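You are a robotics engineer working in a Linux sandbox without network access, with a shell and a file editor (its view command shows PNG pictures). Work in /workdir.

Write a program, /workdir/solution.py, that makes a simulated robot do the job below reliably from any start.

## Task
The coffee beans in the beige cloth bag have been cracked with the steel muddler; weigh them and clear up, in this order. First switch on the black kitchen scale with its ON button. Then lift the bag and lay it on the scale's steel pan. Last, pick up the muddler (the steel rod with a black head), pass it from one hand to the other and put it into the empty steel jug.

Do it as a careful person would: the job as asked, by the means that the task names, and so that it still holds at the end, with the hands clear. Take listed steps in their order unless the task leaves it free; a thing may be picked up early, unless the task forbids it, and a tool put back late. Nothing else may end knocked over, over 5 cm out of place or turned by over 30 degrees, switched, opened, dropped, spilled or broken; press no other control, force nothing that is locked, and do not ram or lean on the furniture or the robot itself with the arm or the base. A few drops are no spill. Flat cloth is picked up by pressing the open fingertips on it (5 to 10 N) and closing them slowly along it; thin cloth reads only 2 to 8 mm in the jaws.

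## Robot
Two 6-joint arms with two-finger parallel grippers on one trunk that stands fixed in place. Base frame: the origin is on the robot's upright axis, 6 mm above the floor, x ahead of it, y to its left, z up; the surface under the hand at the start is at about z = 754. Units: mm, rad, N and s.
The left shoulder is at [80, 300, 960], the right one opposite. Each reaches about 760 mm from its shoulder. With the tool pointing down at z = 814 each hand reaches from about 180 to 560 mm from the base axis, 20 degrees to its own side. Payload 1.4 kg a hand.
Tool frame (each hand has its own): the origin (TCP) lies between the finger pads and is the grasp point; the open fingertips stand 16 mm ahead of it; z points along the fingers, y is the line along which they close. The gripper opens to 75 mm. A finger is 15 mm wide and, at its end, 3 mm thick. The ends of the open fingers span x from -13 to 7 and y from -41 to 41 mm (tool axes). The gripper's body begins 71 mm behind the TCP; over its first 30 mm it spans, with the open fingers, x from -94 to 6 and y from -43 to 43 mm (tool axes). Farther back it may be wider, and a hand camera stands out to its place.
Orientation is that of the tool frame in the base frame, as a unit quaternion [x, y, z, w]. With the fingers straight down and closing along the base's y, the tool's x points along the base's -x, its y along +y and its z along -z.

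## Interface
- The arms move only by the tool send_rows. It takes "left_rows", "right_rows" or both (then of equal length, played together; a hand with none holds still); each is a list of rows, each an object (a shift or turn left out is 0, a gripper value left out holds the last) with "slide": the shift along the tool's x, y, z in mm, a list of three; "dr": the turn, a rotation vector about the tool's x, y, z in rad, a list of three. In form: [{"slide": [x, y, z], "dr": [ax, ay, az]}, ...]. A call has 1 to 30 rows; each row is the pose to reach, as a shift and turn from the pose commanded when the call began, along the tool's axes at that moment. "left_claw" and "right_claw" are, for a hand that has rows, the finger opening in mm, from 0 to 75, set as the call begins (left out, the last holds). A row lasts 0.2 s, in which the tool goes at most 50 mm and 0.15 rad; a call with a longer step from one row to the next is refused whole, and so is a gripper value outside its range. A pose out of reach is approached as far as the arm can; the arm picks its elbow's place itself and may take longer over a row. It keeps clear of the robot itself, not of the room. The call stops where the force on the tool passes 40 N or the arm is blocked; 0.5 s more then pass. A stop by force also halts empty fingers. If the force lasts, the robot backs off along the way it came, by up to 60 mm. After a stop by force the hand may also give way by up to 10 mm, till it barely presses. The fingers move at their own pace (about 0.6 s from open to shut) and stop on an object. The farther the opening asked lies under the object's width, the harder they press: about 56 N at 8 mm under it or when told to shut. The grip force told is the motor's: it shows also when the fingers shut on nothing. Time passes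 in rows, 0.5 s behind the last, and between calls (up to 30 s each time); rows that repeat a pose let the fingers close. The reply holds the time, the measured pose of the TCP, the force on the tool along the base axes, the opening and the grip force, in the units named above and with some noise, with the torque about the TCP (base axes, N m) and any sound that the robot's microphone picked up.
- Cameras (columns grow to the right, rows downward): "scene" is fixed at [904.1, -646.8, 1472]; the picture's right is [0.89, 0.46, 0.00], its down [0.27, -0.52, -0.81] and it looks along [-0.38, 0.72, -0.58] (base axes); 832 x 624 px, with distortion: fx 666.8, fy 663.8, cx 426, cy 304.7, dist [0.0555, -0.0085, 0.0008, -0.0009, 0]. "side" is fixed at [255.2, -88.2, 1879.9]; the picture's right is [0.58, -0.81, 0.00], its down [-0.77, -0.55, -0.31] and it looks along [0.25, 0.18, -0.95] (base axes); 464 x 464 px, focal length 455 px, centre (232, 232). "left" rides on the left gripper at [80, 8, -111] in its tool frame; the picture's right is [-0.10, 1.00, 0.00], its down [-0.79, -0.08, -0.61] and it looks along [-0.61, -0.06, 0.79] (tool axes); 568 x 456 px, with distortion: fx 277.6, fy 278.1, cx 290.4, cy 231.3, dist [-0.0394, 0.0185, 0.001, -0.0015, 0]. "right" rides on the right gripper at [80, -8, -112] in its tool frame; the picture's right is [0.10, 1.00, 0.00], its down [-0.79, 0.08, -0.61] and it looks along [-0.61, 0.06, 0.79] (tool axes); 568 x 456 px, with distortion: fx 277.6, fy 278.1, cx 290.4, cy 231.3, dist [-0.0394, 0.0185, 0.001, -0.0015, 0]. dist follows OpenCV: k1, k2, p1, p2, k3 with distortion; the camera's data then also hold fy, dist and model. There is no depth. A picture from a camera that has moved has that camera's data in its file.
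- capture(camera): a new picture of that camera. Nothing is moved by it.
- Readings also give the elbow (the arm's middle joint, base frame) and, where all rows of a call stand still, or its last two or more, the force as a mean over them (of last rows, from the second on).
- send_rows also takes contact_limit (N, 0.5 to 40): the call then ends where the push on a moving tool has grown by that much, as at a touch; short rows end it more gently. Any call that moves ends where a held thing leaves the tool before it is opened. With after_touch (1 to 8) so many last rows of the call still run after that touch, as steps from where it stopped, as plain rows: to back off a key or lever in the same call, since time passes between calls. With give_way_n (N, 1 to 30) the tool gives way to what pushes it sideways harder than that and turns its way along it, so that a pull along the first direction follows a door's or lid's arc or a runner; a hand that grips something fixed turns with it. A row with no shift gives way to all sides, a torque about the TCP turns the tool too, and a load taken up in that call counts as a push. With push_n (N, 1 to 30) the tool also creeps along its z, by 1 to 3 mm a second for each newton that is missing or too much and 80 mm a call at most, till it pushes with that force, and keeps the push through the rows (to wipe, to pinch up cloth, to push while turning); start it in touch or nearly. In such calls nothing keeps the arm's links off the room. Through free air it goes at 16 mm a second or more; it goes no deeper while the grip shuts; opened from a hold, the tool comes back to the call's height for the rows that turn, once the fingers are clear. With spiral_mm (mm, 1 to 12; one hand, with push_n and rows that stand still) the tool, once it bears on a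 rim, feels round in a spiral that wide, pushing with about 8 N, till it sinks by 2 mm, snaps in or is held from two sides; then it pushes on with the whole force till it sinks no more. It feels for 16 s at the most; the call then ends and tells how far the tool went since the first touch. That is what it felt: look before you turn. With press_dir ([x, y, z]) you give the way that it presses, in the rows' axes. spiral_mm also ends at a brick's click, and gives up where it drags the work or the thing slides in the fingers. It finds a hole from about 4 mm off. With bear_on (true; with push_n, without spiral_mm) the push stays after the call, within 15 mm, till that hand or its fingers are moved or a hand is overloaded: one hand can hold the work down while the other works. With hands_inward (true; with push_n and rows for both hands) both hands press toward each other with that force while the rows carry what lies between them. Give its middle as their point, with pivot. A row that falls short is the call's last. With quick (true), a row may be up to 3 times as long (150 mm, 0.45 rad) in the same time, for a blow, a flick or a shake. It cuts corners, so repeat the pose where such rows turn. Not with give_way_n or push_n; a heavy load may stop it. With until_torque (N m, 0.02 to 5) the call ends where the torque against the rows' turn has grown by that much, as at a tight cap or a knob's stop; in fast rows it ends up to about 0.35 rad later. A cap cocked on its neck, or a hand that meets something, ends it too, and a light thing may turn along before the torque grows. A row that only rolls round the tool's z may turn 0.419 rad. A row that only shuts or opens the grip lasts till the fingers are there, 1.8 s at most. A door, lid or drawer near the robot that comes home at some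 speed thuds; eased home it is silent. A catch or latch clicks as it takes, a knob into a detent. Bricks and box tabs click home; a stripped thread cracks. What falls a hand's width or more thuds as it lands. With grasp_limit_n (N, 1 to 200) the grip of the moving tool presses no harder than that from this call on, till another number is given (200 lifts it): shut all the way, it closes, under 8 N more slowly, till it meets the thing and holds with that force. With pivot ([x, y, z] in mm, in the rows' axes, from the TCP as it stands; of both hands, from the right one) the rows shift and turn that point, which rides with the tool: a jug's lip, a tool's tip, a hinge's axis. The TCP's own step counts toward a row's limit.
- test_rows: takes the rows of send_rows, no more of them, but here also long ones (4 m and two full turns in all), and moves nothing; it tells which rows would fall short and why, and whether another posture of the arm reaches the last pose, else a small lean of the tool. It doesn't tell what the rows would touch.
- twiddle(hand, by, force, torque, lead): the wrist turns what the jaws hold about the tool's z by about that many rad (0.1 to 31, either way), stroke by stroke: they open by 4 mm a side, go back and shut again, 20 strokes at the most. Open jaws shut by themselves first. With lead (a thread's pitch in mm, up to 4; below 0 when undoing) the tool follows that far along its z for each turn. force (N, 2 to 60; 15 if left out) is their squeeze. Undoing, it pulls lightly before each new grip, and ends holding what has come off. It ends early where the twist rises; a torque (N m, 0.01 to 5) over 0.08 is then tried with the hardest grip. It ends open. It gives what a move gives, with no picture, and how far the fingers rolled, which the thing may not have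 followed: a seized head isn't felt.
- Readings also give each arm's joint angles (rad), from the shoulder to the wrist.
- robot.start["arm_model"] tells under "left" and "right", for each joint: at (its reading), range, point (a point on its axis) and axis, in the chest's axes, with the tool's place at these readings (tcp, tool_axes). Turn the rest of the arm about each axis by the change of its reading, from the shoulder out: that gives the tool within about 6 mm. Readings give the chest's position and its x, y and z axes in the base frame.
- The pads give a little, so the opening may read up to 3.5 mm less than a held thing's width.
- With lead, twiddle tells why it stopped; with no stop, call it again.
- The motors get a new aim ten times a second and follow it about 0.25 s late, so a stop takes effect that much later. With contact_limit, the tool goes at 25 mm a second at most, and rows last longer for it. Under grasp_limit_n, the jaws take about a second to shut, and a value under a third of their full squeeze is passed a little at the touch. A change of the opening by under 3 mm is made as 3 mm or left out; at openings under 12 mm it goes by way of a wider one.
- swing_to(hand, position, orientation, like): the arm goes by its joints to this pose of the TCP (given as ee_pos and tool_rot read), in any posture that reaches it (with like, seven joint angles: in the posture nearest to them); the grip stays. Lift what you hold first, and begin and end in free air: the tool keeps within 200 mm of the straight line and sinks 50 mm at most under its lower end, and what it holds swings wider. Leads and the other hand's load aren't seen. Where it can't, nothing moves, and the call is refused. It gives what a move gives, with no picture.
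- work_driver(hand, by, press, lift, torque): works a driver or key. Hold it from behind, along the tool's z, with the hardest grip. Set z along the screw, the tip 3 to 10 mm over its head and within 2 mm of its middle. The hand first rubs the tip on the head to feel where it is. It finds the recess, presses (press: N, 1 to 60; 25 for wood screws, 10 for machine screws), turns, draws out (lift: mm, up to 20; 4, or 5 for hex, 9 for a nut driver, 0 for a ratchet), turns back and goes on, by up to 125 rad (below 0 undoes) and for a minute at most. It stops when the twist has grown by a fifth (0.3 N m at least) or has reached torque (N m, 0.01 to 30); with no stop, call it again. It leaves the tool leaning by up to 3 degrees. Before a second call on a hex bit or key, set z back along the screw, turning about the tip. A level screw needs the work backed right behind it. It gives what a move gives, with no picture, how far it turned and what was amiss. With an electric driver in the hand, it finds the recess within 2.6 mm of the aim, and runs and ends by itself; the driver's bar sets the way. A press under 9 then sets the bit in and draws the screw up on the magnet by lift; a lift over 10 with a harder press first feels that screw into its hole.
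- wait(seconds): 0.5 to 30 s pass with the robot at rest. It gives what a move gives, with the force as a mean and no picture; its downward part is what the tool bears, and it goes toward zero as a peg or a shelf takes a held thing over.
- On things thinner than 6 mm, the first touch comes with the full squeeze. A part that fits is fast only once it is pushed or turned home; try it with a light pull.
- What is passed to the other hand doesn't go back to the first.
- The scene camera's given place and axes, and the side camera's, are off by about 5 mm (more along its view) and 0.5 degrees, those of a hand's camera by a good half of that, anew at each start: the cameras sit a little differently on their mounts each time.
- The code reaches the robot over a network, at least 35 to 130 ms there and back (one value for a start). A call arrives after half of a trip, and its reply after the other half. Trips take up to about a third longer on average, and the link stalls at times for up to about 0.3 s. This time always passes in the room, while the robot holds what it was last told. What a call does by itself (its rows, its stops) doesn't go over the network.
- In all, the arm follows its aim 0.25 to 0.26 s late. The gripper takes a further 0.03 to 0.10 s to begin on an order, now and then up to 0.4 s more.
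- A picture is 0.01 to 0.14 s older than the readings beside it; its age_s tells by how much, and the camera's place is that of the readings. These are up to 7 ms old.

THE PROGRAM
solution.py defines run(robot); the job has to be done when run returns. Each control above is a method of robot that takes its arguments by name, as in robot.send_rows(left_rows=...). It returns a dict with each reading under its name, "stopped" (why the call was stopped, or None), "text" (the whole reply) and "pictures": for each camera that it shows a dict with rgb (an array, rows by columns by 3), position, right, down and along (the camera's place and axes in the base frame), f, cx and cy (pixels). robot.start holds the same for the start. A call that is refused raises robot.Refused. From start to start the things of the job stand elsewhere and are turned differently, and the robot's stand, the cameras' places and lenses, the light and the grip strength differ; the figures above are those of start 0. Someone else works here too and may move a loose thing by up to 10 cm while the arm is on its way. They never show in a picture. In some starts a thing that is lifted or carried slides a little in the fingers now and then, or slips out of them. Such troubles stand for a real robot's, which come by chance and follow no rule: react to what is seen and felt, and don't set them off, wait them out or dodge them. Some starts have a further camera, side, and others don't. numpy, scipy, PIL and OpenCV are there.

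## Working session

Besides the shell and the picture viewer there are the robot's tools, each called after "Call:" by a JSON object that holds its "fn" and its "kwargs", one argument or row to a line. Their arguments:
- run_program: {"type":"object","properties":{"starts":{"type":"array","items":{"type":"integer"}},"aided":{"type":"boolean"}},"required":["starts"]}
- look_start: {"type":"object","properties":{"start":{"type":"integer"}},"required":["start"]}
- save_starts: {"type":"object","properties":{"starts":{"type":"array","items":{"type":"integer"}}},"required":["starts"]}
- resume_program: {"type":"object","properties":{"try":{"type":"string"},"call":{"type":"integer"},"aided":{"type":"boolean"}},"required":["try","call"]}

Start 0 reads:
clock: 0.0
left_ee_pos: [397.3, 303.2, 884.8]
left_tool_rot: [0.001, 1.0, 0.004, 0.001]
left_ft_force: [-0.9, 0.1, -0.4]
left_torque: [0.01, -0.04, 0.0]
left_finger_gap: 75.0
left_grip_force: 0.0
left_joint angles: [-0.003, 0.466, 0.0, 1.628, 1.044, 1.58, -0.005]
left_elbow: [199.0, 301.1, 1195.9]
right_ee_pos: [397.4, -301.8, 884.0]
right_tool_rot: [-0.001, 1.0, -0.001, 0.001]
right_ft_force: [-0.7, 0.6, -0.1]
right_torque: [-0.02, -0.01, -0.01]
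right_finger_gap: 75.0
right_grip_force: 0.0
right_joint angles: [-0.003, 0.468, 0.0, 1.628, 1.042, 1.573, -0.005]
right_elbow: [198.9, -301.1, 1196.0]
chest position: [0.1, -0.1, 960.1]
chest axes: [[1.0, 0.0, 0.0], [0.0, 1.0, 0.0], [0.0, 0.0, 1.0]]
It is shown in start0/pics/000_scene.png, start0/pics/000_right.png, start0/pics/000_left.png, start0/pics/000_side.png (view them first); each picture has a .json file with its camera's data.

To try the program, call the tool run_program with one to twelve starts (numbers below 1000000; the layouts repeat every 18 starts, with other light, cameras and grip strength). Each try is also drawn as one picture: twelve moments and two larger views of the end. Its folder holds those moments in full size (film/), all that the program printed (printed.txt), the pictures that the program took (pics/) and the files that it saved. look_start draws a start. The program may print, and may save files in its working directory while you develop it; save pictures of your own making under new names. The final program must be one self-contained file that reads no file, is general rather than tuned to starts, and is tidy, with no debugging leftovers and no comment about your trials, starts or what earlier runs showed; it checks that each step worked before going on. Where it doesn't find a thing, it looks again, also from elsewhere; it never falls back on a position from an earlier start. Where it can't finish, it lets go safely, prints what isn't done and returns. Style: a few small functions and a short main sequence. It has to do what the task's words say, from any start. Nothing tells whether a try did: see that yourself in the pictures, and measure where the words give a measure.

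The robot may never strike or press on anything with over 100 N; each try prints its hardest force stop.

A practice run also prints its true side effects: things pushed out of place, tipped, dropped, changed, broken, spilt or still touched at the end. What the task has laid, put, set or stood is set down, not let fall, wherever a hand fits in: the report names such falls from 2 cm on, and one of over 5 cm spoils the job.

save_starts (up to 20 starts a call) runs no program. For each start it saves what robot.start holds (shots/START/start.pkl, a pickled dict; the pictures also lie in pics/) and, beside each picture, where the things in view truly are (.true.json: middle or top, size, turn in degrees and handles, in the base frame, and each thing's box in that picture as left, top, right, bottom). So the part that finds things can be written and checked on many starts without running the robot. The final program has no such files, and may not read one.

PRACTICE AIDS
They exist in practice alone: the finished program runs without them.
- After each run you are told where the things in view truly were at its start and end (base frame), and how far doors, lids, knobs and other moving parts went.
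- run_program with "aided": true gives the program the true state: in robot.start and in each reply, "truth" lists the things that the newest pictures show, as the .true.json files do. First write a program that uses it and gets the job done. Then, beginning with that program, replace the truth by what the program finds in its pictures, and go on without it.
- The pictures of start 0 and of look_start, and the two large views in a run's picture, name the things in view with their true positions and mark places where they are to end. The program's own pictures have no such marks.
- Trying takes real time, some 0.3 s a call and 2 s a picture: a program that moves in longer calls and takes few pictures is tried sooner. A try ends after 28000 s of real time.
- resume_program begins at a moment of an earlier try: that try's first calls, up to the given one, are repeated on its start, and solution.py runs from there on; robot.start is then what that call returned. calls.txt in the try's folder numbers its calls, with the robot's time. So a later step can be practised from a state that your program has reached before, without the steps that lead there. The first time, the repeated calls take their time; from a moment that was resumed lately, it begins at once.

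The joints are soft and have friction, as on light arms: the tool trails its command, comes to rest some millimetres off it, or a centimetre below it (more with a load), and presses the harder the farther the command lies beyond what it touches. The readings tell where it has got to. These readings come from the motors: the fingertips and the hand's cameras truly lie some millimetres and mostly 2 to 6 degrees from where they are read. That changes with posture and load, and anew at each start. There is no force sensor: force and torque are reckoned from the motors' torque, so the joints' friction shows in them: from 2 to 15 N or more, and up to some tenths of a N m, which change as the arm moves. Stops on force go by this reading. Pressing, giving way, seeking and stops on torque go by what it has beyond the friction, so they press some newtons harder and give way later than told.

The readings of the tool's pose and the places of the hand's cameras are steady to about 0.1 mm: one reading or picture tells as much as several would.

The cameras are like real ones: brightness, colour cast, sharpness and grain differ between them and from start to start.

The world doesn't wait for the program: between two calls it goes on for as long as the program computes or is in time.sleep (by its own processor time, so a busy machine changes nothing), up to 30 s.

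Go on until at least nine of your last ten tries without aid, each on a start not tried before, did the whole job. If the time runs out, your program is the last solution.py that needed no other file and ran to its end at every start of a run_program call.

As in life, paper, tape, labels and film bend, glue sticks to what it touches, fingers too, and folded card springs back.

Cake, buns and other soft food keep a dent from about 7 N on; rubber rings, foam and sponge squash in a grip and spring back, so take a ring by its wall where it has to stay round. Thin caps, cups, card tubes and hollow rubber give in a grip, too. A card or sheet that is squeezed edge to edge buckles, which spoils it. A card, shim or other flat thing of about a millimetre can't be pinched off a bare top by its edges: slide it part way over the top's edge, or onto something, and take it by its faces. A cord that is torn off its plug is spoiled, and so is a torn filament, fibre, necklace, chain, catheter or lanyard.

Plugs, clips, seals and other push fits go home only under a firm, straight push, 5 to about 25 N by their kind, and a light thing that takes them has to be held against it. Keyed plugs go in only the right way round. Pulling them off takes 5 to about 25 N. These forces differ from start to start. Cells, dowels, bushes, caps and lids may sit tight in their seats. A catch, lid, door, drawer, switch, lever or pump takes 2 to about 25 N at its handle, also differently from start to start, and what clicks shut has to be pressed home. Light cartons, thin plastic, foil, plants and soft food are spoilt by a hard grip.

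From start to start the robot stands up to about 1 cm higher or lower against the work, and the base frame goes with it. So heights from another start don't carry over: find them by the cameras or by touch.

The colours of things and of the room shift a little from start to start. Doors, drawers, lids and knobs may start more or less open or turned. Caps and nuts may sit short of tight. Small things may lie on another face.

```bash
cd /workdir; ls -laR . | head -50; for f in start0/pics/*.json; do echo $f; cat $f; echo; done; nproc; python3 -c "import cv2, numpy, scipy; print(cv2.__version__, numpy.__version__, scipy.__version__)"; pip list 2>/dev/null
```

```text
.:
total 16
drwxr-xr-x  4 agent agent 4096 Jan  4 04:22 .
drwxr-xr-x 22 root  root  4096 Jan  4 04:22 ..
drwxr-xr-x  2 agent agent 4096 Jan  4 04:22 pics
drwxr-xr-x  3 agent agent 4096 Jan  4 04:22 start0

./pics:
total 8
drwxr-xr-x 2 agent agent 4096 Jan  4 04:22 .
drwxr-xr-x 4 agent agent 4096 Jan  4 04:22 ..

./start0:
total 12
drwxr-xr-x 3 agent agent 4096 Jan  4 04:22 .
drwxr-xr-x 4 agent agent 4096 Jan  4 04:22 ..
drwxr-xr-x 2 agent agent 4096 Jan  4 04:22 pics

./start0/pics:
total 1748
drwxr-xr-x 2 agent agent   4096 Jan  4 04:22 .
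drwxr-xr-x 3 agent agent   4096 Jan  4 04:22 ..
-rw-r--r-- 1 agent agent    274 Jan  1  1970 000_left.json
-rw-r--r-- 1 agent agent 389921 Jan  1  1970 000_left.png
-rw-r--r-- 1 agent agent    273 Jan  1  1970 000_right.json
-rw-r--r-- 1 agent agent 314849 Jan  1  1970 000_right.png
-rw-r--r-- 1 agent agent    273 Jan  1  1970 000_scene.json
-rw-r--r-- 1 agent agent 686979 Jan  1  1970 000_scene.png
-rw-r--r-- 1 agent agent    195 Jan  1  1970 000_side.json
-rw-r--r-- 1 agent agent 366787 Jan  1  1970 000_side.png
start0/pics/000_left.json
{"position": [316.7, 310.0, 996.5], "right": [0.0988, 0.9951, 0.0085], "down": [0.7854, -0.0832, 0.6134], "along": [0.6111, -0.0539, -0.7897], "f": 277.6, "cx": 290.4, "cy": 231.3, "fy": 278.1, "dist": [-0.0394, 0.0185, 0.001, -0.0015, 0], "model": "radial", "age_s": 0.016}
start0/pics/000_right.json
{"position": [318.3, -310.4, 996.5], "right": [-0.0983, 0.9951, -0.002], "down": [0.7855, 0.0787, 0.6138], "along": [0.611, 0.0587, -0.7895], "f": 277.6, "cx": 290.4, "cy": 231.3, "fy": 278.1, "dist": [-0.0394, 0.0185, 0.001, -0.0015, 0], "model": "radial", "age_s": 0.043}
start0/pics/000_scene.json
{"position": [904.1, -646.8, 1472.0], "right": [0.8857, 0.4642, 0.0], "down": [0.2706, -0.5164, -0.8124], "along": [-0.3771, 0.7196, -0.583], "f": 666.8, "cx": 426.0, "cy": 304.7, "fy": 663.8, "dist": [0.0555, -0.0085, 0.0008, -0.0009, 0], "model": "radial", "age_s": 0.04}
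start0/pics/000_side.json
{"position": [255.2, -88.2, 1879.9], "right": [0.5794, -0.815, 0.0], "down": [-0.7747, -0.5507, -0.3108], "along": [0.2533, 0.1801, -0.9505], "f": 454.7, "cx": 232.0, "cy": 232.0, "age_s": 0.037}
2
4.12.0 2.3.5 1.16.1
```

View /workdir/start0/pics/000_scene.png

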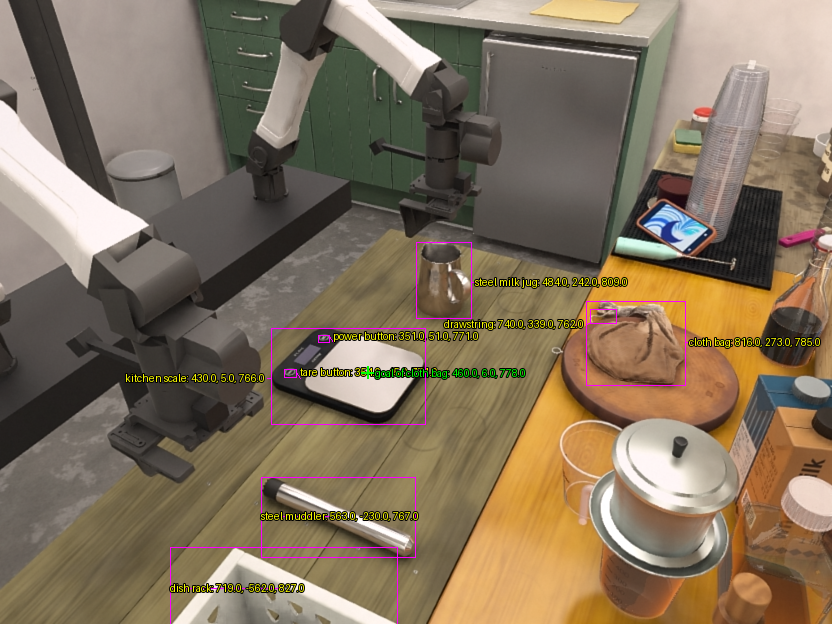

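View /workdir/start0/pics/000_right.png

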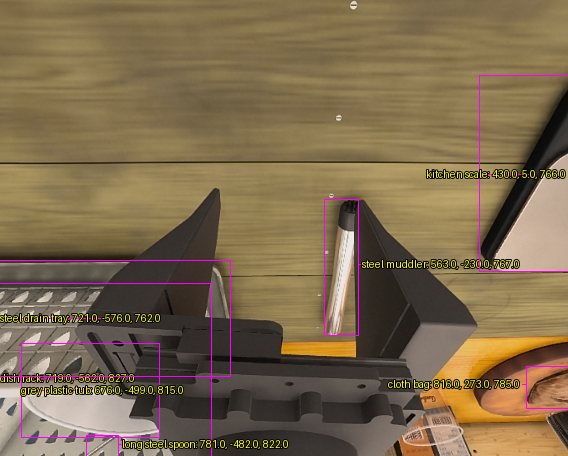

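View /workdir/start0/pics/000_left.png

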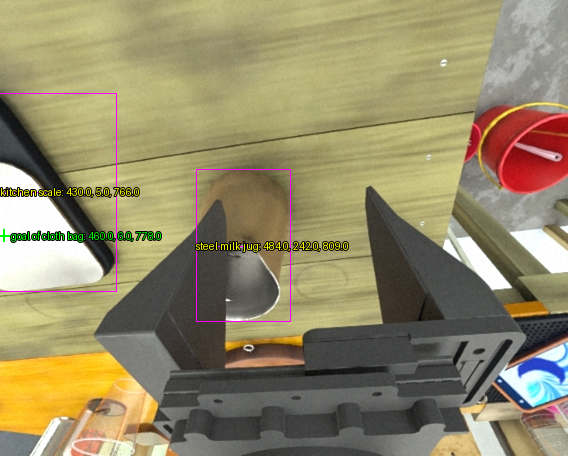

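View /workdir/start0/pics/000_side.png

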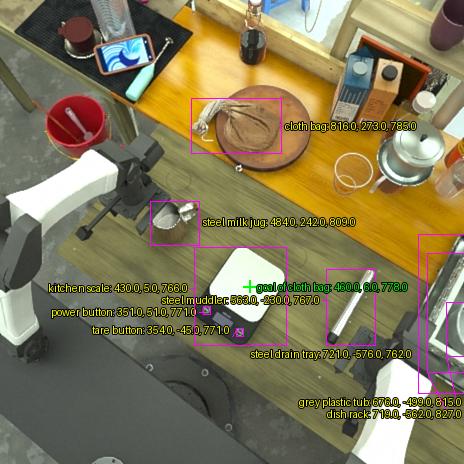

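Call:
{"fn": "save_starts", "kwargs": {
  "starts": [0,1,2,3,4,5,6,7,8,9,10,11,12,13,14,15,16,17]
}}

```text
shots/0: start.pkl, pics/000_scene.true.json, pics/000_right.true.json, pics/000_left.true.json, pics/000_side.true.json
shots/1: start.pkl, pics/000_scene.true.json, pics/000_right.true.json, pics/000_left.true.json, pics/000_side.true.json
shots/2: start.pkl, pics/000_scene.true.json, pics/000_right.true.json, pics/000_left.true.json, pics/000_side.true.json
shots/3: start.pkl, pics/000_scene.true.json, pics/000_right.true.json, pics/000_left.true.json, pics/000_side.true.json
shots/4: start.pkl, pics/000_scene.true.json, pics/000_right.true.json, pics/000_left.true.json, pics/000_side.true.json
shots/5: start.pkl, pics/000_scene.true.json, pics/000_right.true.json, pics/000_left.true.json, pics/000_side.true.json
shots/6: start.pkl, pics/000_scene.true.json, pics/000_right.true.json, pics/000_left.true.json, pics/000_side.true.json
shots/7: start.pkl, pics/000_scene.true.json, pics/000_right.true.json, pics/000_left.true.json, pics/000_side.true.json
shots/8: start.pkl, pics/000_scene.true.json, pics/000_right.true.json, pics/000_left.true.json, pics/000_side.true.json
shots/9: start.pkl, pics/000_scene.true.json, pics/000_right.true.json, pics/000_left.true.json, pics/000_side.true.json
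shots/10: start.pkl, pics/000_scene.true.json, pics/000_right.true.json, pics/000_left.true.json, pics/000_side.true.json
shots/11: start.pkl, pics/000_scene.true.json, pics/000_right.true.json, pics/000_left.true.json, pics/000_side.true.json
shots/12: start.pkl, pics/000_scene.true.json, pics/000_right.true.json, pics/000_left.true.json, pics/000_side.true.json
shots/13: start.pkl, pics/000_scene.true.json, pics/000_right.true.json, pics/000_left.true.json, pics/000_side.true.json
shots/14: start.pkl, pics/000_scene.true.json, pics/000_right.true.json, pics/000_left.true.json, pics/000_side.true.json
shots/15: start.pkl, pics/000_scene.true.json, pics/000_right.true.json, pics/000_left.true.json, pics/000_side.true.json
shots/16: start.pkl, pics/000_scene.true.json, pics/000_right.true.json, pics/000_left.true.json, pics/000_side.true.json
shots/17: start.pkl, pics/000_scene.true.json, pics/000_right.true.json, pics/000_left.true.json, pics/000_side.true.json
```

```bash
cd /workdir; ls shots/0 shots/0/pics; cat shots/0/pics/000_scene.true.json; echo; cat shots/0/pics/000_side.true.json; python3 -c "
import pickle, pprint
d=pickle.load(open('shots/0/start.pkl','rb'))
for k,v in d.items():
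    if k=='pictures':
        for c,p in v.items(): print(c,{a:(b if a!='rgb' else b.shape) for a,b in p.items()})
    else: print(k, v)
"
```

```text
shots/0:
pics
start.pkl

shots/0/pics:
000_left.json
000_left.png
000_left.true.json
000_right.json
000_right.png
000_right.true.json
000_scene.json
000_scene.png
000_scene.true.json
000_side.json
000_side.png
000_side.true.json
{"time_s": 0.0, "things": [{"name": "power button", "centre": [351.0, 51.0, 771.0], "handles": [[351.0, 51.0, 773.0]], "moves": "slides", "axis": [0.0, 0.0, -1.0], "now": -0.0, "shut_open": [0.0, 1.0], "box": [318, 335, 329, 342]}, {"name": "cloth bag", "centre": [816.0, 273.0, 785.0], "corners": [[876.0, 186.0, 785.0], [832.0, 382.0, 768.0], [730.0, 374.0, 768.0], [772.0, 182.0, 785.0]], "top_z": 805.0, "box": [586, 301, 685, 385]}, {"name": "scale pan", "top": [460.0, 6.0, 778.0], "size": [130.0, 130.0], "yaw": -88.0}, {"name": "steel muddler", "centre": [563.0, -230.0, 767.0], "size": [26.0, 25.0, 210.0], "yaw": -88.0, "tilt": 90, "foot_top_z": [752.0, 782.0], "box": [261, 477, 415, 557]}, {"name": "steel milk jug", "centre": [484.0, 242.0, 809.0], "size": [125.0, 86.0, 110.0], "yaw": -28.0, "tilt": 0, "foot_top_z": [754.0, 864.0], "handles": [[538.0, 213.0, 824.0]], "box": [416, 242, 471, 318]}, {"name": "tare button", "centre": [354.0, -45.0, 771.0], "handles": [[354.0, -45.0, 773.0]], "moves": "slides", "axis": [0.0, 0.0, -1.0], "now": -0.0, "shut_open": [0.0, 1.0], "box": [284, 369, 296, 377]}, {"name": "kitchen scale", "centre": [430.0, 5.0, 766.0], "size": [155.0, 212.0, 24.0], "yaw": -88.0, "tilt": 0, "foot_top_z": [754.0, 778.0], "box": [271, 328, 425, 424]}, {"name": "grey plastic tub", "centre": [676.0, -499.0, 815.0], "size": [156.0, 152.0, 106.0], "yaw": -88.0, "tilt": 0, "foot_top_z":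 [762.0, 868.0]}, {"name": "drawstring", "centre": [740.0, 339.0, 762.0], "corners": [[761.0, 359.0, 772.0], [761.0, 359.0, 772.0], [725.0, 333.0, 756.0], [737.0, 314.0, 756.0]], "top_z": 775.0, "box": [590, 309, 616, 323]}, {"name": "dish rack", "centre": [719.0, -562.0, 827.0], "size": [374.0, 309.0, 137.0], "yaw": -88.0, "tilt": 0, "foot_top_z": [758.0, 895.0], "box": [170, 547, 397, 627]}, {"name": "long steel spoon", "centre": [781.0, -482.0, 822.0], "size": [190.0, 23.0, 7.0], "yaw": -88.0, "tilt": 40, "foot_top_z": [758.0, 886.0]}, {"name": "steel drain tray", "centre": [721.0, -576.0, 762.0], "size": [410.0, 352.0, 16.0], "yaw": -88.0, "tilt": 0, "foot_top_z": [754.0, 770.0]}]}
{"time_s": 0.0, "things": [{"name": "power button", "centre": [351.0, 51.0, 771.0], "handles": [[351.0, 51.0, 773.0]], "moves": "slides", "axis": [0.0, 0.0, -1.0], "now": -0.0, "shut_open": [0.0, 1.0], "box": [203, 306, 210, 314]}, {"name": "cloth bag", "centre": [816.0, 273.0, 785.0], "corners": [[876.0, 186.0, 785.0], [832.0, 382.0, 768.0], [730.0, 374.0, 768.0], [772.0, 182.0, 785.0]], "top_z": 805.0, "box": [191, 98, 281, 153]}, {"name": "scale pan", "top": [460.0, 6.0, 778.0], "size": [130.0, 130.0], "yaw": -88.0}, {"name": "steel muddler", "centre": [563.0, -230.0, 767.0], "size": [26.0, 25.0, 210.0], "yaw": -88.0, "tilt": 90, "foot_top_z": [752.0, 782.0], "box": [326, 269, 375, 345]}, {"name": "steel milk jug", "centre": [484.0, 242.0, 809.0], "size": [125.0, 86.0, 110.0], "yaw": -28.0, "tilt": 0, "foot_top_z": [754.0, 864.0], "handles": [[538.0, 213.0, 824.0]], "box": [150, 201, 199, 245]}, {"name": "tare button", "centre": [354.0, -45.0, 771.0], "handles": [[354.0, -45.0, 773.0]], "moves": "slides", "axis": [0.0, 0.0, -1.0], "now": -0.0, "shut_open": [0.0, 1.0], "box": [236, 328,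 243, 336]}, {"name": "kitchen scale", "centre": [430.0, 5.0, 766.0], "size": [155.0, 212.0, 24.0], "yaw": -88.0, "tilt": 0, "foot_top_z": [754.0, 778.0], "box": [194, 247, 286, 345]}, {"name": "grey plastic tub", "centre": [676.0, -499.0, 815.0], "size": [156.0, 152.0, 106.0], "yaw": -88.0, "tilt": 0, "foot_top_z": [762.0, 868.0], "box": [446, 302, 464, 356]}, {"name": "drawstring", "centre": [740.0, 339.0, 762.0], "corners": [[761.0, 359.0, 772.0], [761.0, 359.0, 772.0], [725.0, 333.0, 756.0], [737.0, 314.0, 756.0]], "top_z": 775.0}, {"name": "dish rack", "centre": [719.0, -562.0, 827.0], "size": [374.0, 309.0, 137.0], "yaw": -88.0, "tilt": 0, "foot_top_z": [758.0, 895.0], "box": [427, 253, 464, 372]}, {"name": "long steel spoon", "centre": [781.0, -482.0, 822.0], "size": [190.0, 23.0, 7.0], "yaw": -88.0, "tilt": 40, "foot_top_z": [758.0, 886.0]}, {"name": "steel drain tray", "centre": [721.0, -576.0, 762.0], "size": [410.0, 352.0, 16.0], "yaw": -88.0, "tilt": 0, "foot_top_z": [754.0, 770.0], "box": [418, 234, 464, 393]}]}stopped None
text clock: 0.0
left_ee_pos: [397.3, 303.2, 884.8]
left_tool_rot: [0.001, 1.0, 0.004, 0.001]
left_ft_force: [-0.9, 0.1, -0.4]
left_torque: [0.01, -0.04, 0.0]
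left_finger_gap: 75.0
left_grip_force: 0.0
left_joint angles: [-0.003, 0.466, 0.0, 1.628, 1.044, 1.58, -0.005]
left_elbow: [199.0, 301.1, 1195.9]
right_ee_pos: [397.4, -301.8, 884.0]
right_tool_rot: [-0.001, 1.0, -0.001, 0.001]
right_ft_force: [-0.7, 0.6, -0.1]
right_torque: [-0.02, -0.01, -0.01]
right_finger_gap: 75.0
right_grip_force: 0.0
right_joint angles: [-0.003, 0.468, 0.0, 1.628, 1.042, 1.573, -0.005]
right_elbow: [198.9, -301.1, 1196.0]
chest position: [0.1, -0.1, 960.1]
chest axes: [[1.0, 0.0, 0.0], [0.0, 1.0, 0.0], [0.0, 0.0, 1.0]]
clock 0.0
left_ee_pos [397.3, 303.2, 884.8]
left_tool_rot [0.001, 1.0, 0.004, 0.001]
left_ft_force [-0.9, 0.1, -0.4]
left_torque [0.01, -0.04, 0.0]
left_finger_gap 75.0
left_grip_force 0.0
left_joint angles [-0.003, 0.466, 0.0, 1.628, 1.044, 1.58, -0.005]
left_elbow [199.0, 301.1, 1195.9]
right_ee_pos [397.4, -301.8, 884.0]
right_tool_rot [-0.001, 1.0, -0.001, 0.001]
right_ft_force [-0.7, 0.6, -0.1]
right_torque [-0.02, -0.01, -0.01]
right_finger_gap 75.0
right_grip_force 0.0
right_joint angles [-0.003, 0.468, 0.0, 1.628, 1.042, 1.573, -0.005]
right_elbow [198.9, -301.1, 1196.0]
chest position [0.1, -0.1, 960.1]
chest axes [[1.0, 0.0, 0.0], [0.0, 1.0, 0.0], [0.0, 0.0, 1.0]]
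scene {'position': array([ 904.1, -646.8, 1472. ]), 'right': array([0.8857, 0.4642, 0.    ]), 'down': array([ 0.2706, -0.5164, -0.8124]), 'along': array([-0.3771,  0.7196, -0.583 ]), 'f': 666.8, 'cx': 426.0, 'cy': 304.7, 'fy': 663.8, 'dist': array([ 0.0555, -0.0085,  0.0008, -0.0009,  0.    ]), 'model': 'radial', 'age_s': 0.04, 'rgb': (624, 832, 3)}
right {'position': array([ 318.3, -310.4,  996.5]), 'right': array([-0.0983,  0.9951, -0.002 ]), 'down': array([0.7855, 0.0787, 0.6138]), 'along': array([ 0.611 ,  0.0587, -0.7895]), 'f': 277.6, 'cx': 290.4, 'cy': 231.3, 'fy': 278.1, 'dist': array([-0.0394,  0.0185,  0.001 , -0.0015,  0.    ]), 'model': 'radial', 'age_s': 0.043, 'rgb': (456, 568, 3)}
left {'position': array([316.7, 310. , 996.5]), 'right': array([0.0988, 0.9951, 0.0085]), 'down': array([ 0.7854, -0.0832,  0.6134]), 'along': array([ 0.6111, -0.0539, -0.7897]), 'f': 277.6, 'cx': 290.4, 'cy': 231.3, 'fy': 278.1, 'dist': array([-0.0394,  0.0185,  0.001 , -0.0015,  0.    ]), 'model': 'radial', 'age_s': 0.016, 'rgb': (456, 568, 3)}
side {'position': array([ 255.2,  -88.2, 1879.9]), 'right': array([ 0.5794, -0.815 ,  0.    ]), 'down': array([-0.7747, -0.5507, -0.3108]), 'along': array([ 0.2533,  0.1801, -0.9505]), 'f': 454.7, 'cx': 232.0, 'cy': 232.0, 'age_s': 0.037, 'rgb': (464, 464, 3)}
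arm_model {'left': {'at': [-0.00436, 0.46565, 0.0, 1.62926, 1.04458, 1.57917, -0.00524], 'range': [[-2.58309, 3.01942], [-1.53589, 2.05949], [0.0, 0.0], [0.03491, 3.05433], [-1.53589, 1.53589], [0.03491, 3.10669], [-2.05949, 2.05949]], 'point': [[60.0, 300.0, -40.9], [80.0, 300.1, 0.0], [80.0, 300.1, 0.0], [198.5, 300.6, 235.9], [440.7, 301.6, 165.3], [480.3, 301.8, 91.3], [440.9, 301.9, 56.0]], 'axis': [[0.0, 0.0, -1.0], [-0.0043, 1.0, 0.0], [0.0, 0.0, 0.0], [-0.0043, 1.0, 0.0], [-0.0043, 1.0, 0.0], [1.0, 0.0043, 0.0023], [-0.0022, -0.0084, 1.0]], 'slides': [False, False, False, False, False, False, False], 'tcp': [397.2, 303.1, -75.1], 'tool_axes': [[-1.0, 0.0009, -0.0022], [0.0009, 1.0, 0.0084], [0.0022, 0.0084, -1.0]]}, 'right': {'at': [-0.00419, 0.46792, 0.0, 1.62909, 1.04266, 1.57254, -0.00524], 'range': [[-2.58309, 3.01942], [-1.53589, 2.05949], [0.0, 0.0], [0.03491, 3.05433], [-1.53589, 1.53589], [0.03491, 3.10669], [-2.05949, 2.05949]], 'point': [[60.0, -300.0, -40.9], [80.0, -300.1, 0.0], [80.0, -300.1, 0.0], [199.1, -300.6, 235.6], [441.1, -301.6, 164.5], [480.7, -301.8, 90.6], [441.3, -301.7, 55.2]], 'axis': [[0.0, 0.0, 1.0], [0.0042, 1.0, 0.0], [0.0, 0.0, 0.0], [0.0042, 1.0, 0.0], [0.0042, 1.0, 0.0], [-1.0, 0.0042, -0.002], [0.002, -0.0018, -1.0]], 'slides': [False, False, False, False, False, False, False], 'tcp': [397.5, -301.9, -75.9], 'tool_axes': [[-1.0, -0.0011, -0.002], [-0.0011, 1.0, -0.0018], [0.002, -0.0018, -1.0]]}}
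```

```bash
cd /workdir; mkdir -p dev out; cat > dev/montage.py <<'E'
import pickle, numpy as np, cv2, json, sys
def load(s):
    return pickle.load(open(f'/workdir/shots/{s}/start.pkl','rb'))
def truth(s):
    T={}
    import glob
    for f in glob.glob(f'/workdir/shots/{s}/pics/*.true.json'):
        for t in json.load(open(f))['things']: T.setdefault(t['name'],t)
    return T
if __name__=='__main__':
    for k in range(0,18,6):
        ims=[]
        for s in range(k,k+6):
            im=load(s)['pictures']['scene']['rgb'].copy()
            im=cv2.resize(im,(666,500),interpolation=cv2.INTER_AREA)
            cv2.putText(im,str(s),(10,30),0,1,(255,0,0),2)
            ims.append(im)
        m=np.vstack([np.hstack(ims[:3]),np.hstack(ims[3:])])
        cv2.imwrite(f'/workdir/out/scene_{k}.png',m[...,::-1])
    for s in range(18):
        T=truth(s); d=load(s)
        print(s, 'cams',list(d['pictures']), 'scene',d['pictures']['scene']['position'], d['pictures']['scene']['along'], d['pictures']['scene']['f'], d['left_ee_pos'], d['right_ee_pos'])
        for n in ['kitchen scale','scale pan','power button','tare button','cloth bag','drawstring','steel muddler','steel milk jug']:
            t=T.get(n)
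            if t: print('    ',n,{k:v for k,v in t.items() if k not in('name','box','moves','axis','now','shut_open')})
        print('    others',[ (n,T[n]['centre']) for n in T if n not in ['kitchen scale','scale pan','power button','tare button','cloth bag','drawstring','steel muddler','steel milk jug']])
E
python3 dev/montage.py > out/layouts.txt; grep cams out/layouts.txt; for n in 'kitchen scale' 'cloth bag' 'steel muddler' 'steel milk jug' 'power'; do grep "   $n" out/layouts.txt; done
```

```text
0 cams ['scene', 'right', 'left', 'side'] scene [ 904.1 -646.8 1472. ] [-0.3771  0.7196 -0.583 ] 666.8 [397.3, 303.2, 884.8] [397.4, -301.8, 884.0]
1 cams ['scene', 'right', 'left', 'side'] scene [ 953.1 -169.6 1698.4] [-0.5785  0.0356 -0.8149] 619.3 [396.9, 297.5, 885.5] [397.9, -299.7, 884.6]
2 cams ['scene', 'right', 'left', 'side'] scene [ 299.9  394.7 1742.6] [ 0.021  -0.6429 -0.7657] 846.4 [396.4, 302.5, 884.0] [398.0, -297.5, 883.6]
3 cams ['scene', 'right', 'left', 'side'] scene [ 848.9 -662.  1436.3] [-0.4179  0.716  -0.5591] 682.6 [398.4, 303.2, 885.4] [396.1, -301.8, 883.9]
4 cams ['scene', 'right', 'left', 'side'] scene [ 961.6   97.3 1722. ] [-0.5059 -0.1327 -0.8523] 555.8 [399.3, 299.8, 884.5] [396.6, -303.4, 884.0]
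5 cams ['scene', 'right', 'left', 'side'] scene [1128.2 -245.9 1489.1] [-0.7326  0.3105 -0.6057] 719.3 [397.3, 301.1, 884.8] [396.0, -299.4, 884.2]
6 cams ['scene', 'right', 'left', 'side'] scene [ 308.9  551.1 1591.6] [ 0.0301 -0.6653 -0.7459] 615.1 [396.4, 297.9, 884.5] [397.5, -300.3, 885.1]
7 cams ['scene', 'right', 'left', 'side'] scene [ 941.8  178.1 1726.7] [-0.4675 -0.1801 -0.8655] 561.2 [398.4, 302.2, 885.2] [395.7, -299.6, 884.0]
8 cams ['scene', 'right', 'left', 'side'] scene [ 522.5 1059.1 1675. ] [-0.2181 -0.5759 -0.7879] 665.7 [395.7, 302.7, 888.5] [396.8, -302.4, 884.0]
9 cams ['scene', 'right', 'left', 'side'] scene [  11.7 -812.  1676.9] [ 0.3424  0.5151 -0.7858] 705.2 [396.4, 300.2, 884.5] [397.1, -298.2, 884.2]
10 cams ['scene', 'right', 'left', 'side'] scene [ 907.   401.2 1702.9] [-0.4204 -0.3199 -0.8491] 611.5 [397.2, 297.0, 885.6] [398.1, -299.5, 884.4]
11 cams ['scene', 'right', 'left', 'side'] scene [ 584.9  537.9 1553.6] [-0.1769 -0.703  -0.6888] 746.8 [397.4, 302.3, 885.8] [398.5, -297.0, 884.5]
12 cams ['scene', 'right', 'left', 'side'] scene [ 954.8  233.8 1730.5] [-0.473  -0.1444 -0.8692] 610.0 [397.8, 297.3, 885.2] [396.6, -299.8, 883.9]
13 cams ['scene', 'right', 'left', 'side'] scene [1097.3   17.3 1642.5] [-0.6466  0.1331 -0.7512] 756.6 [397.6, 300.7, 886.7] [397.7, -299.3, 885.5]
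14 cams ['scene', 'right', 'left', 'side'] scene [ 602.9 -518.6 1748.1] [-0.1408  0.5976 -0.7893] 728.2 [397.2, 300.6, 885.9] [397.4, -301.1, 884.9]
15 cams ['scene', 'right', 'left', 'side'] scene [ 666.3  518.9 1570.4] [-0.1925 -0.6685 -0.7184] 732.1 [398.9, 300.3, 885.1] [395.7, -297.1, 883.8]
16 cams ['scene', 'right', 'left', 'side'] scene [1070.1  566.7 1819.3] [-0.473  -0.5951 -0.6497] 846.4 [396.3, 300.4, 885.6] [397.1, -299.2, 884.1]
17 cams ['scene', 'right', 'left', 'side'] scene [ 926.7  380.  1746.8] [-0.3869 -0.2794 -0.8788] 614.1 [397.5, 300.4, 885.0] [399.2, -301.4, 884.8]
     kitchen scale {'centre': [430.0, 5.0, 766.0], 'size': [155.0, 212.0, 24.0], 'yaw': -88.0, 'tilt': 0, 'foot_top_z': [754.0, 778.0]}
     kitchen scale {'centre': [353.0, -218.0, 763.0], 'size': [155.0, 212.0, 24.0], 'yaw': -88.0, 'tilt': 0, 'foot_top_z': [751.0, 775.0]}
     kitchen scale {'centre': [243.0, -268.0, 765.0], 'size': [155.0, 212.0, 24.0], 'yaw': -138.0, 'tilt': 0, 'foot_top_z': [753.0, 777.0]}
     kitchen scale {'centre': [361.0, -12.0, 773.0], 'size': [155.0, 212.0, 24.0], 'yaw': -87.0, 'tilt': 0, 'foot_top_z': [761.0, 785.0]}
     kitchen scale {'centre': [393.0, -33.0, 774.0], 'size': [155.0, 212.0, 24.0], 'yaw': -96.0, 'tilt': 0, 'foot_top_z': [762.0, 786.0]}
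     kitchen scale {'centre': [380.0, -42.0, 768.0], 'size': [155.0, 212.0, 24.0], 'yaw': -95.0, 'tilt': 0, 'foot_top_z': [756.0, 780.0]}
     kitchen scale {'centre': [290.0, -239.0, 777.0], 'size': [155.0, 212.0, 24.0], 'yaw': -142.0, 'tilt': 0, 'foot_top_z': [765.0, 789.0]}
     kitchen scale {'centre': [410.0, -24.0, 766.0], 'size': [155.0, 212.0, 24.0], 'yaw': -94.0, 'tilt': 0, 'foot_top_z': [754.0, 778.0]}
     kitchen scale {'centre': [278.0, 349.0, 777.0], 'size': [155.0, 212.0, 24.0], 'yaw': -49.0, 'tilt': 0, 'foot_top_z': [765.0, 789.0]}
     kitchen scale {'centre': [289.0, -263.0, 769.0], 'size': [155.0, 212.0, 24.0], 'yaw': -138.0, 'tilt': 0, 'foot_top_z': [757.0, 781.0]}
     kitchen scale {'centre': [377.0, 64.0, 772.0], 'size': [155.0, 212.0, 24.0], 'yaw': -92.0, 'tilt': 0, 'foot_top_z': [760.0, 784.0]}
     kitchen scale {'centre': [304.0, -234.0, 766.0], 'size': [155.0, 212.0, 24.0], 'yaw': -129.0, 'tilt': 0, 'foot_top_z': [754.0, 778.0]}
     kitchen scale {'centre': [392.0, 70.0, 762.0], 'size': [155.0, 212.0, 24.0], 'yaw': -92.0, 'tilt': 0, 'foot_top_z': [750.0, 774.0]}
     kitchen scale {'centre': [426.0, 72.0, 782.0], 'size': [155.0, 212.0, 24.0], 'yaw': -84.0, 'tilt': 0, 'foot_top_z': [770.0, 794.0]}
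     kitchen scale {'centre': [420.0, 68.0, 772.0], 'size': [155.0, 212.0, 24.0], 'yaw': -83.0, 'tilt': 0, 'foot_top_z': [760.0, 784.0]}
     kitchen scale {'centre': [366.0, -210.0, 770.0], 'size': [155.0, 212.0, 24.0], 'yaw': -132.0, 'tilt': 0, 'foot_top_z': [758.0, 782.0]}
     kitchen scale {'centre': [293.0, -288.0, 778.0], 'size': [155.0, 212.0, 24.0], 'yaw': -136.0, 'tilt': 0, 'foot_top_z': [766.0, 790.0]}
     kitchen scale {'centre': [455.0, 39.0, 779.0], 'size': [155.0, 212.0, 24.0], 'yaw': -83.0, 'tilt': 0, 'foot_top_z': [767.0, 791.0]}
     cloth bag {'centre': [816.0, 273.0, 785.0], 'corners': [[876.0, 186.0, 785.0], [832.0, 382.0, 768.0], [730.0, 374.0, 768.0], [772.0, 182.0, 785.0]], 'top_z': 805.0}
     cloth bag {'centre': [740.0, 47.0, 781.0], 'corners': [[800.0, -41.0, 782.0], [758.0, 156.0, 764.0], [656.0, 149.0, 764.0], [696.0, -44.0, 781.0]], 'top_z': 801.0}
     cloth bag {'centre': [695.0, -394.0, 784.0], 'corners': [[667.0, -497.0, 784.0], [790.0, -338.0, 767.0], [719.0, -264.0, 767.0], [597.0, -419.0, 784.0]], 'top_z': 804.0}
     cloth bag {'centre': [741.0, 264.0, 791.0], 'corners': [[803.0, 178.0, 792.0], [755.0, 373.0, 774.0], [653.0, 363.0, 774.0], [699.0, 172.0, 791.0]], 'top_z': 811.0}
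     cloth bag {'centre': [812.0, 178.0, 793.0], 'corners': [[860.0, 82.0, 793.0], [844.0, 283.0, 776.0], [742.0, 289.0, 776.0], [756.0, 94.0, 793.0]], 'top_z': 813.0}
     cloth bag {'centre': [795.0, 176.0, 786.0], 'corners': [[845.0, 82.0, 787.0], [826.0, 281.0, 769.0], [723.0, 287.0, 769.0], [741.0, 91.0, 786.0]], 'top_z': 806.0}
     cloth bag {'centre': [734.0, -390.0, 796.0], 'corners': [[700.0, -491.0, 796.0], [832.0, -339.0, 779.0], [764.0, -261.0, 779.0], [635.0, -409.0, 795.0]], 'top_z': 816.0}
     cloth bag {'centre': [820.0, 204.0, 785.0], 'corners': [[871.0, 111.0, 785.0], [847.0, 310.0, 768.0], [745.0, 313.0, 768.0], [767.0, 118.0, 784.0]], 'top_z': 804.0}
     cloth bag {'centre': [408.0, 799.0, 795.0], 'corners': [[510.0, 770.0, 796.0], [353.0, 894.0, 779.0], [278.0, 824.0, 778.0], [432.0, 701.0, 795.0]], 'top_z': 815.0}
     cloth bag {'centre': [742.0, -386.0, 787.0], 'corners': [[714.0, -489.0, 788.0], [836.0, -330.0, 770.0], [765.0, -256.0, 770.0], [644.0, -412.0, 787.0]], 'top_z': 807.0}
     cloth bag {'centre': [780.0, 304.0, 791.0], 'corners': [[835.0, 212.0, 791.0], [805.0, 411.0, 774.0], [702.0, 410.0, 774.0], [730.0, 216.0, 791.0]], 'top_z': 811.0}
     cloth bag {'centre': [770.0, -285.0, 785.0], 'corners': [[759.0, -391.0, 785.0], [854.0, -215.0, 768.0], [772.0, -153.0, 768.0], [678.0, -325.0, 785.0]], 'top_z': 805.0}
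     cloth bag {'centre': [794.0, 312.0, 781.0], 'corners': [[849.0, 221.0, 781.0], [818.0, 420.0, 764.0], [715.0, 418.0, 764.0], [745.0, 224.0, 780.0]], 'top_z': 800.0}
     cloth bag {'centre': [790.0, 368.0, 800.0], 'corners': [[857.0, 285.0, 801.0], [799.0, 477.0, 783.0], [698.0, 462.0, 783.0], [754.0, 274.0, 800.0]], 'top_z': 820.0}
     cloth bag {'centre': [782.0, 367.0, 791.0], 'corners': [[849.0, 285.0, 791.0], [789.0, 477.0, 774.0], [688.0, 461.0, 774.0], [746.0, 273.0, 790.0]], 'top_z': 810.0}
     cloth bag {'centre': [829.0, -285.0, 789.0], 'corners': [[812.0, -390.0, 789.0], [916.0, -219.0, 772.0], [838.0, -153.0, 772.0], [734.0, -320.0, 788.0]], 'top_z': 808.0}
     cloth bag {'centre': [750.0, -396.0, 797.0], 'corners': [[726.0, -500.0, 797.0], [842.0, -336.0, 780.0], [768.0, -265.0, 780.0], [653.0, -425.0, 796.0]], 'top_z': 817.0}
     cloth bag {'centre': [815.0, 339.0, 798.0], 'corners': [[883.0, 257.0, 799.0], [823.0, 449.0, 781.0], [721.0, 432.0, 781.0], [780.0, 245.0, 798.0]], 'top_z': 818.0}
     steel muddler {'centre': [563.0, -230.0, 767.0], 'size': [26.0, 25.0, 210.0], 'yaw': -88.0, 'tilt': 90, 'foot_top_z': [752.0, 782.0]}
     steel muddler {'centre': [484.0, -454.0, 763.0], 'size': [26.0, 25.0, 210.0], 'yaw': -88.0, 'tilt': 90, 'foot_top_z': [748.0, 778.0]}
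     steel muddler {'centre': [147.0, -521.0, 766.0], 'size': [26.0, 25.0, 210.0], 'yaw': -138.0, 'tilt': 90, 'foot_top_z': [751.0, 781.0]}
     steel muddler {'centre': [499.0, -245.0, 773.0], 'size': [26.0, 25.0, 210.0], 'yaw': -87.0, 'tilt': 90, 'foot_top_z': [758.0, 788.0]}
     steel muddler {'centre': [491.0, -285.0, 775.0], 'size': [26.0, 25.0, 210.0], 'yaw': -96.0, 'tilt': 90, 'foot_top_z': [760.0, 790.0]}
     steel muddler {'centre': [482.0, -292.0, 768.0], 'size': [26.0, 25.0, 210.0], 'yaw': -95.0, 'tilt': 90, 'foot_top_z': [753.0, 783.0]}
     steel muddler {'centre': [180.0, -487.0, 778.0], 'size': [26.0, 25.0, 210.0], 'yaw': -142.0, 'tilt': 90, 'foot_top_z': [763.0, 793.0]}
     steel muddler {'centre': [518.0, -272.0, 767.0], 'size': [26.0, 25.0, 210.0], 'yaw': -94.0, 'tilt': 90, 'foot_top_z': [751.0, 782.0]}
     steel muddler {'centre': [530.0, 250.0, 777.0], 'size': [26.0, 25.0, 210.0], 'yaw': -49.0, 'tilt': 90, 'foot_top_z': [762.0, 793.0]}
     steel muddler {'centre': [194.0, -517.0, 769.0], 'size': [26.0, 25.0, 210.0], 'yaw': -138.0, 'tilt': 90, 'foot_top_z': [754.0, 784.0]}
     steel muddler {'centre': [494.0, -181.0, 773.0], 'size': [26.0, 25.0, 210.0], 'yaw': -92.0, 'tilt': 90, 'foot_top_z': [758.0, 788.0]}
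     steel muddler {'centre': [249.0, -499.0, 767.0], 'size': [26.0, 25.0, 210.0], 'yaw': -129.0, 'tilt': 90, 'foot_top_z': [752.0, 782.0]}
     steel muddler {'centre': [510.0, -174.0, 763.0], 'size': [26.0, 25.0, 210.0], 'yaw': -92.0, 'tilt': 90, 'foot_top_z': [747.0, 778.0]}
     steel muddler {'centre': [576.0, -153.0, 782.0], 'size': [26.0, 25.0, 210.0], 'yaw': -84.0, 'tilt': 90, 'foot_top_z': [767.0, 797.0]}
     steel muddler {'centre': [573.0, -155.0, 773.0], 'size': [26.0, 25.0, 210.0], 'yaw': -83.0, 'tilt': 90, 'foot_top_z': [757.0, 788.0]}
     steel muddler {'centre': [297.0, -471.0, 771.0], 'size': [26.0, 25.0, 210.0], 'yaw': -132.0, 'tilt': 90, 'foot_top_z': [755.0, 786.0]}
     steel muddler {'centre': [207.0, -545.0, 779.0], 'size': [26.0, 25.0, 210.0], 'yaw': -136.0, 'tilt': 90, 'foot_top_z': [764.0, 794.0]}
     steel muddler {'centre': [608.0, -184.0, 780.0], 'size': [26.0, 25.0, 210.0], 'yaw': -83.0, 'tilt': 90, 'foot_top_z': [765.0, 795.0]}
     steel milk jug {'centre': [484.0, 242.0, 809.0], 'size': [125.0, 86.0, 110.0], 'yaw': -28.0, 'tilt': 0, 'foot_top_z': [754.0, 864.0], 'handles': [[538.0, 213.0, 824.0]]}
     steel milk jug {'centre': [360.0, 173.0, 806.0], 'size': [125.0, 86.0, 110.0], 'yaw': -161.0, 'tilt': 0, 'foot_top_z': [751.0, 861.0], 'handles': [[303.0, 153.0, 821.0]]}
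     steel milk jug {'centre': [474.0, -133.0, 808.0], 'size': [125.0, 86.0, 110.0], 'yaw': 8.0, 'tilt': 0, 'foot_top_z': [753.0, 863.0], 'handles': [[534.0, -125.0, 823.0]]}
     steel milk jug {'centre': [393.0, 161.0, 816.0], 'size': [125.0, 86.0, 110.0], 'yaw': 139.0, 'tilt': 0, 'foot_top_z': [761.0, 871.0], 'handles': [[347.0, 201.0, 831.0]]}
     steel milk jug {'centre': [363.0, 161.0, 817.0], 'size': [125.0, 86.0, 110.0], 'yaw': -87.0, 'tilt': 0, 'foot_top_z': [762.0, 872.0], 'handles': [[366.0, 100.0, 832.0]]}
     steel milk jug {'centre': [421.0, 146.0, 811.0], 'size': [125.0, 86.0, 110.0], 'yaw': 65.0, 'tilt': 0, 'foot_top_z': [756.0, 866.0], 'handles': [[446.0, 202.0, 826.0]]}
     steel milk jug {'centre': [426.0, -89.0, 820.0], 'size': [125.0, 86.0, 110.0], 'yaw': 98.0, 'tilt': 0, 'foot_top_z': [765.0, 875.0], 'handles': [[418.0, -29.0, 835.0]]}
     steel milk jug {'centre': [372.0, 179.0, 809.0], 'size': [125.0, 86.0, 110.0], 'yaw': -20.0, 'tilt': 0, 'foot_top_z': [754.0, 864.0], 'handles': [[430.0, 158.0, 824.0]]}
     steel milk jug {'centre': [78.0, 577.0, 820.0], 'size': [125.0, 86.0, 110.0], 'yaw': -143.0, 'tilt': 0, 'foot_top_z': [765.0, 875.0], 'handles': [[29.0, 540.0, 835.0]]}
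     steel milk jug {'centre': [431.0, -194.0, 812.0], 'size': [125.0, 86.0, 110.0], 'yaw': -55.0, 'tilt': 0, 'foot_top_z': [757.0, 867.0], 'handles': [[466.0, -244.0, 827.0]]}
     steel milk jug {'centre': [486.0, 213.0, 815.0], 'size': [125.0, 86.0, 110.0], 'yaw': 6.0, 'tilt': 0, 'foot_top_z': [760.0, 870.0], 'handles': [[547.0, 220.0, 830.0]]}
     steel milk jug {'centre': [554.0, 35.0, 809.0], 'size': [125.0, 86.0, 110.0], 'yaw': 12.0, 'tilt': 0, 'foot_top_z': [754.0, 864.0], 'handles': [[614.0, 48.0, 824.0]]}
     steel milk jug {'centre': [453.0, 311.0, 805.0], 'size': [125.0, 86.0, 110.0], 'yaw': 29.0, 'tilt': 0, 'foot_top_z': [750.0, 860.0], 'handles': [[506.0, 340.0, 820.0]]}
     steel milk jug {'centre': [457.0, 418.0, 825.0], 'size': [125.0, 86.0, 110.0], 'yaw': -48.0, 'tilt': 0, 'foot_top_z': [770.0, 880.0], 'handles': [[498.0, 373.0, 840.0]]}
     steel milk jug {'centre': [385.0, 270.0, 815.0], 'size': [125.0, 86.0, 110.0], 'yaw': -119.0, 'tilt': 0, 'foot_top_z': [760.0, 870.0], 'handles': [[355.0, 216.0, 830.0]]}
     steel milk jug {'centre': [541.0, 16.0, 813.0], 'size': [125.0, 86.0, 110.0], 'yaw': -172.0, 'tilt': 0, 'foot_top_z': [758.0, 868.0], 'handles': [[481.0, 8.0, 828.0]]}
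     steel milk jug {'centre': [606.0, -56.0, 821.0], 'size': [125.0, 86.0, 110.0], 'yaw': -169.0, 'tilt': 0, 'foot_top_z': [766.0, 876.0], 'handles': [[547.0, -68.0, 836.0]]}
     steel milk jug {'centre': [515.0, 240.0, 822.0], 'size': [125.0, 86.0, 110.0], 'yaw': -74.0, 'tilt': 0, 'foot_top_z': [767.0, 877.0], 'handles': [[531.0, 181.0, 837.0]]}
     power button {'centre': [351.0, 51.0, 771.0], 'handles': [[351.0, 51.0, 773.0]]}
     power button {'centre': [274.0, -172.0, 767.0], 'handles': [[274.0, -172.0, 769.0]]}
     power button {'centre': [227.0, -178.0, 770.0], 'handles': [[227.0, -178.0, 772.0]]}
     power button {'centre': [281.0, 32.0, 777.0], 'handles': [[281.0, 32.0, 779.0]]}
     power button {'centre': [320.0, 23.0, 779.0], 'handles': [[320.0, 23.0, 781.0]]}
     power button {'centre': [306.0, 13.0, 772.0], 'handles': [[306.0, 13.0, 774.0]]}
     power button {'centre': [279.0, -149.0, 782.0], 'handles': [[279.0, -149.0, 784.0]]}
     power button {'centre': [335.0, 29.0, 771.0], 'handles': [[335.0, 29.0, 773.0]]}
     power button {'centre': [188.0, 334.0, 782.0], 'handles': [[188.0, 334.0, 783.0]]}
     power button {'centre': [273.0, -173.0, 773.0], 'handles': [[273.0, -173.0, 775.0]]}
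     power button {'centre': [301.0, 114.0, 777.0], 'handles': [[301.0, 114.0, 779.0]]}
     power button {'centre': [274.0, -147.0, 771.0], 'handles': [[274.0, -147.0, 773.0]]}
     power button {'centre': [316.0, 120.0, 767.0], 'handles': [[316.0, 120.0, 769.0]]}
     power button {'centre': [343.0, 112.0, 786.0], 'handles': [[343.0, 112.0, 788.0]]}
     power button {'centre': [337.0, 106.0, 777.0], 'handles': [[337.0, 106.0, 779.0]]}
     power button {'centre': [340.0, -122.0, 775.0], 'handles': [[340.0, -122.0, 777.0]]}
     power button {'centre': [274.0, -199.0, 783.0], 'handles': [[274.0, -199.0, 785.0]]}
     power button {'centre': [372.0, 77.0, 784.0], 'handles': [[372.0, 77.0, 786.0]]}
```

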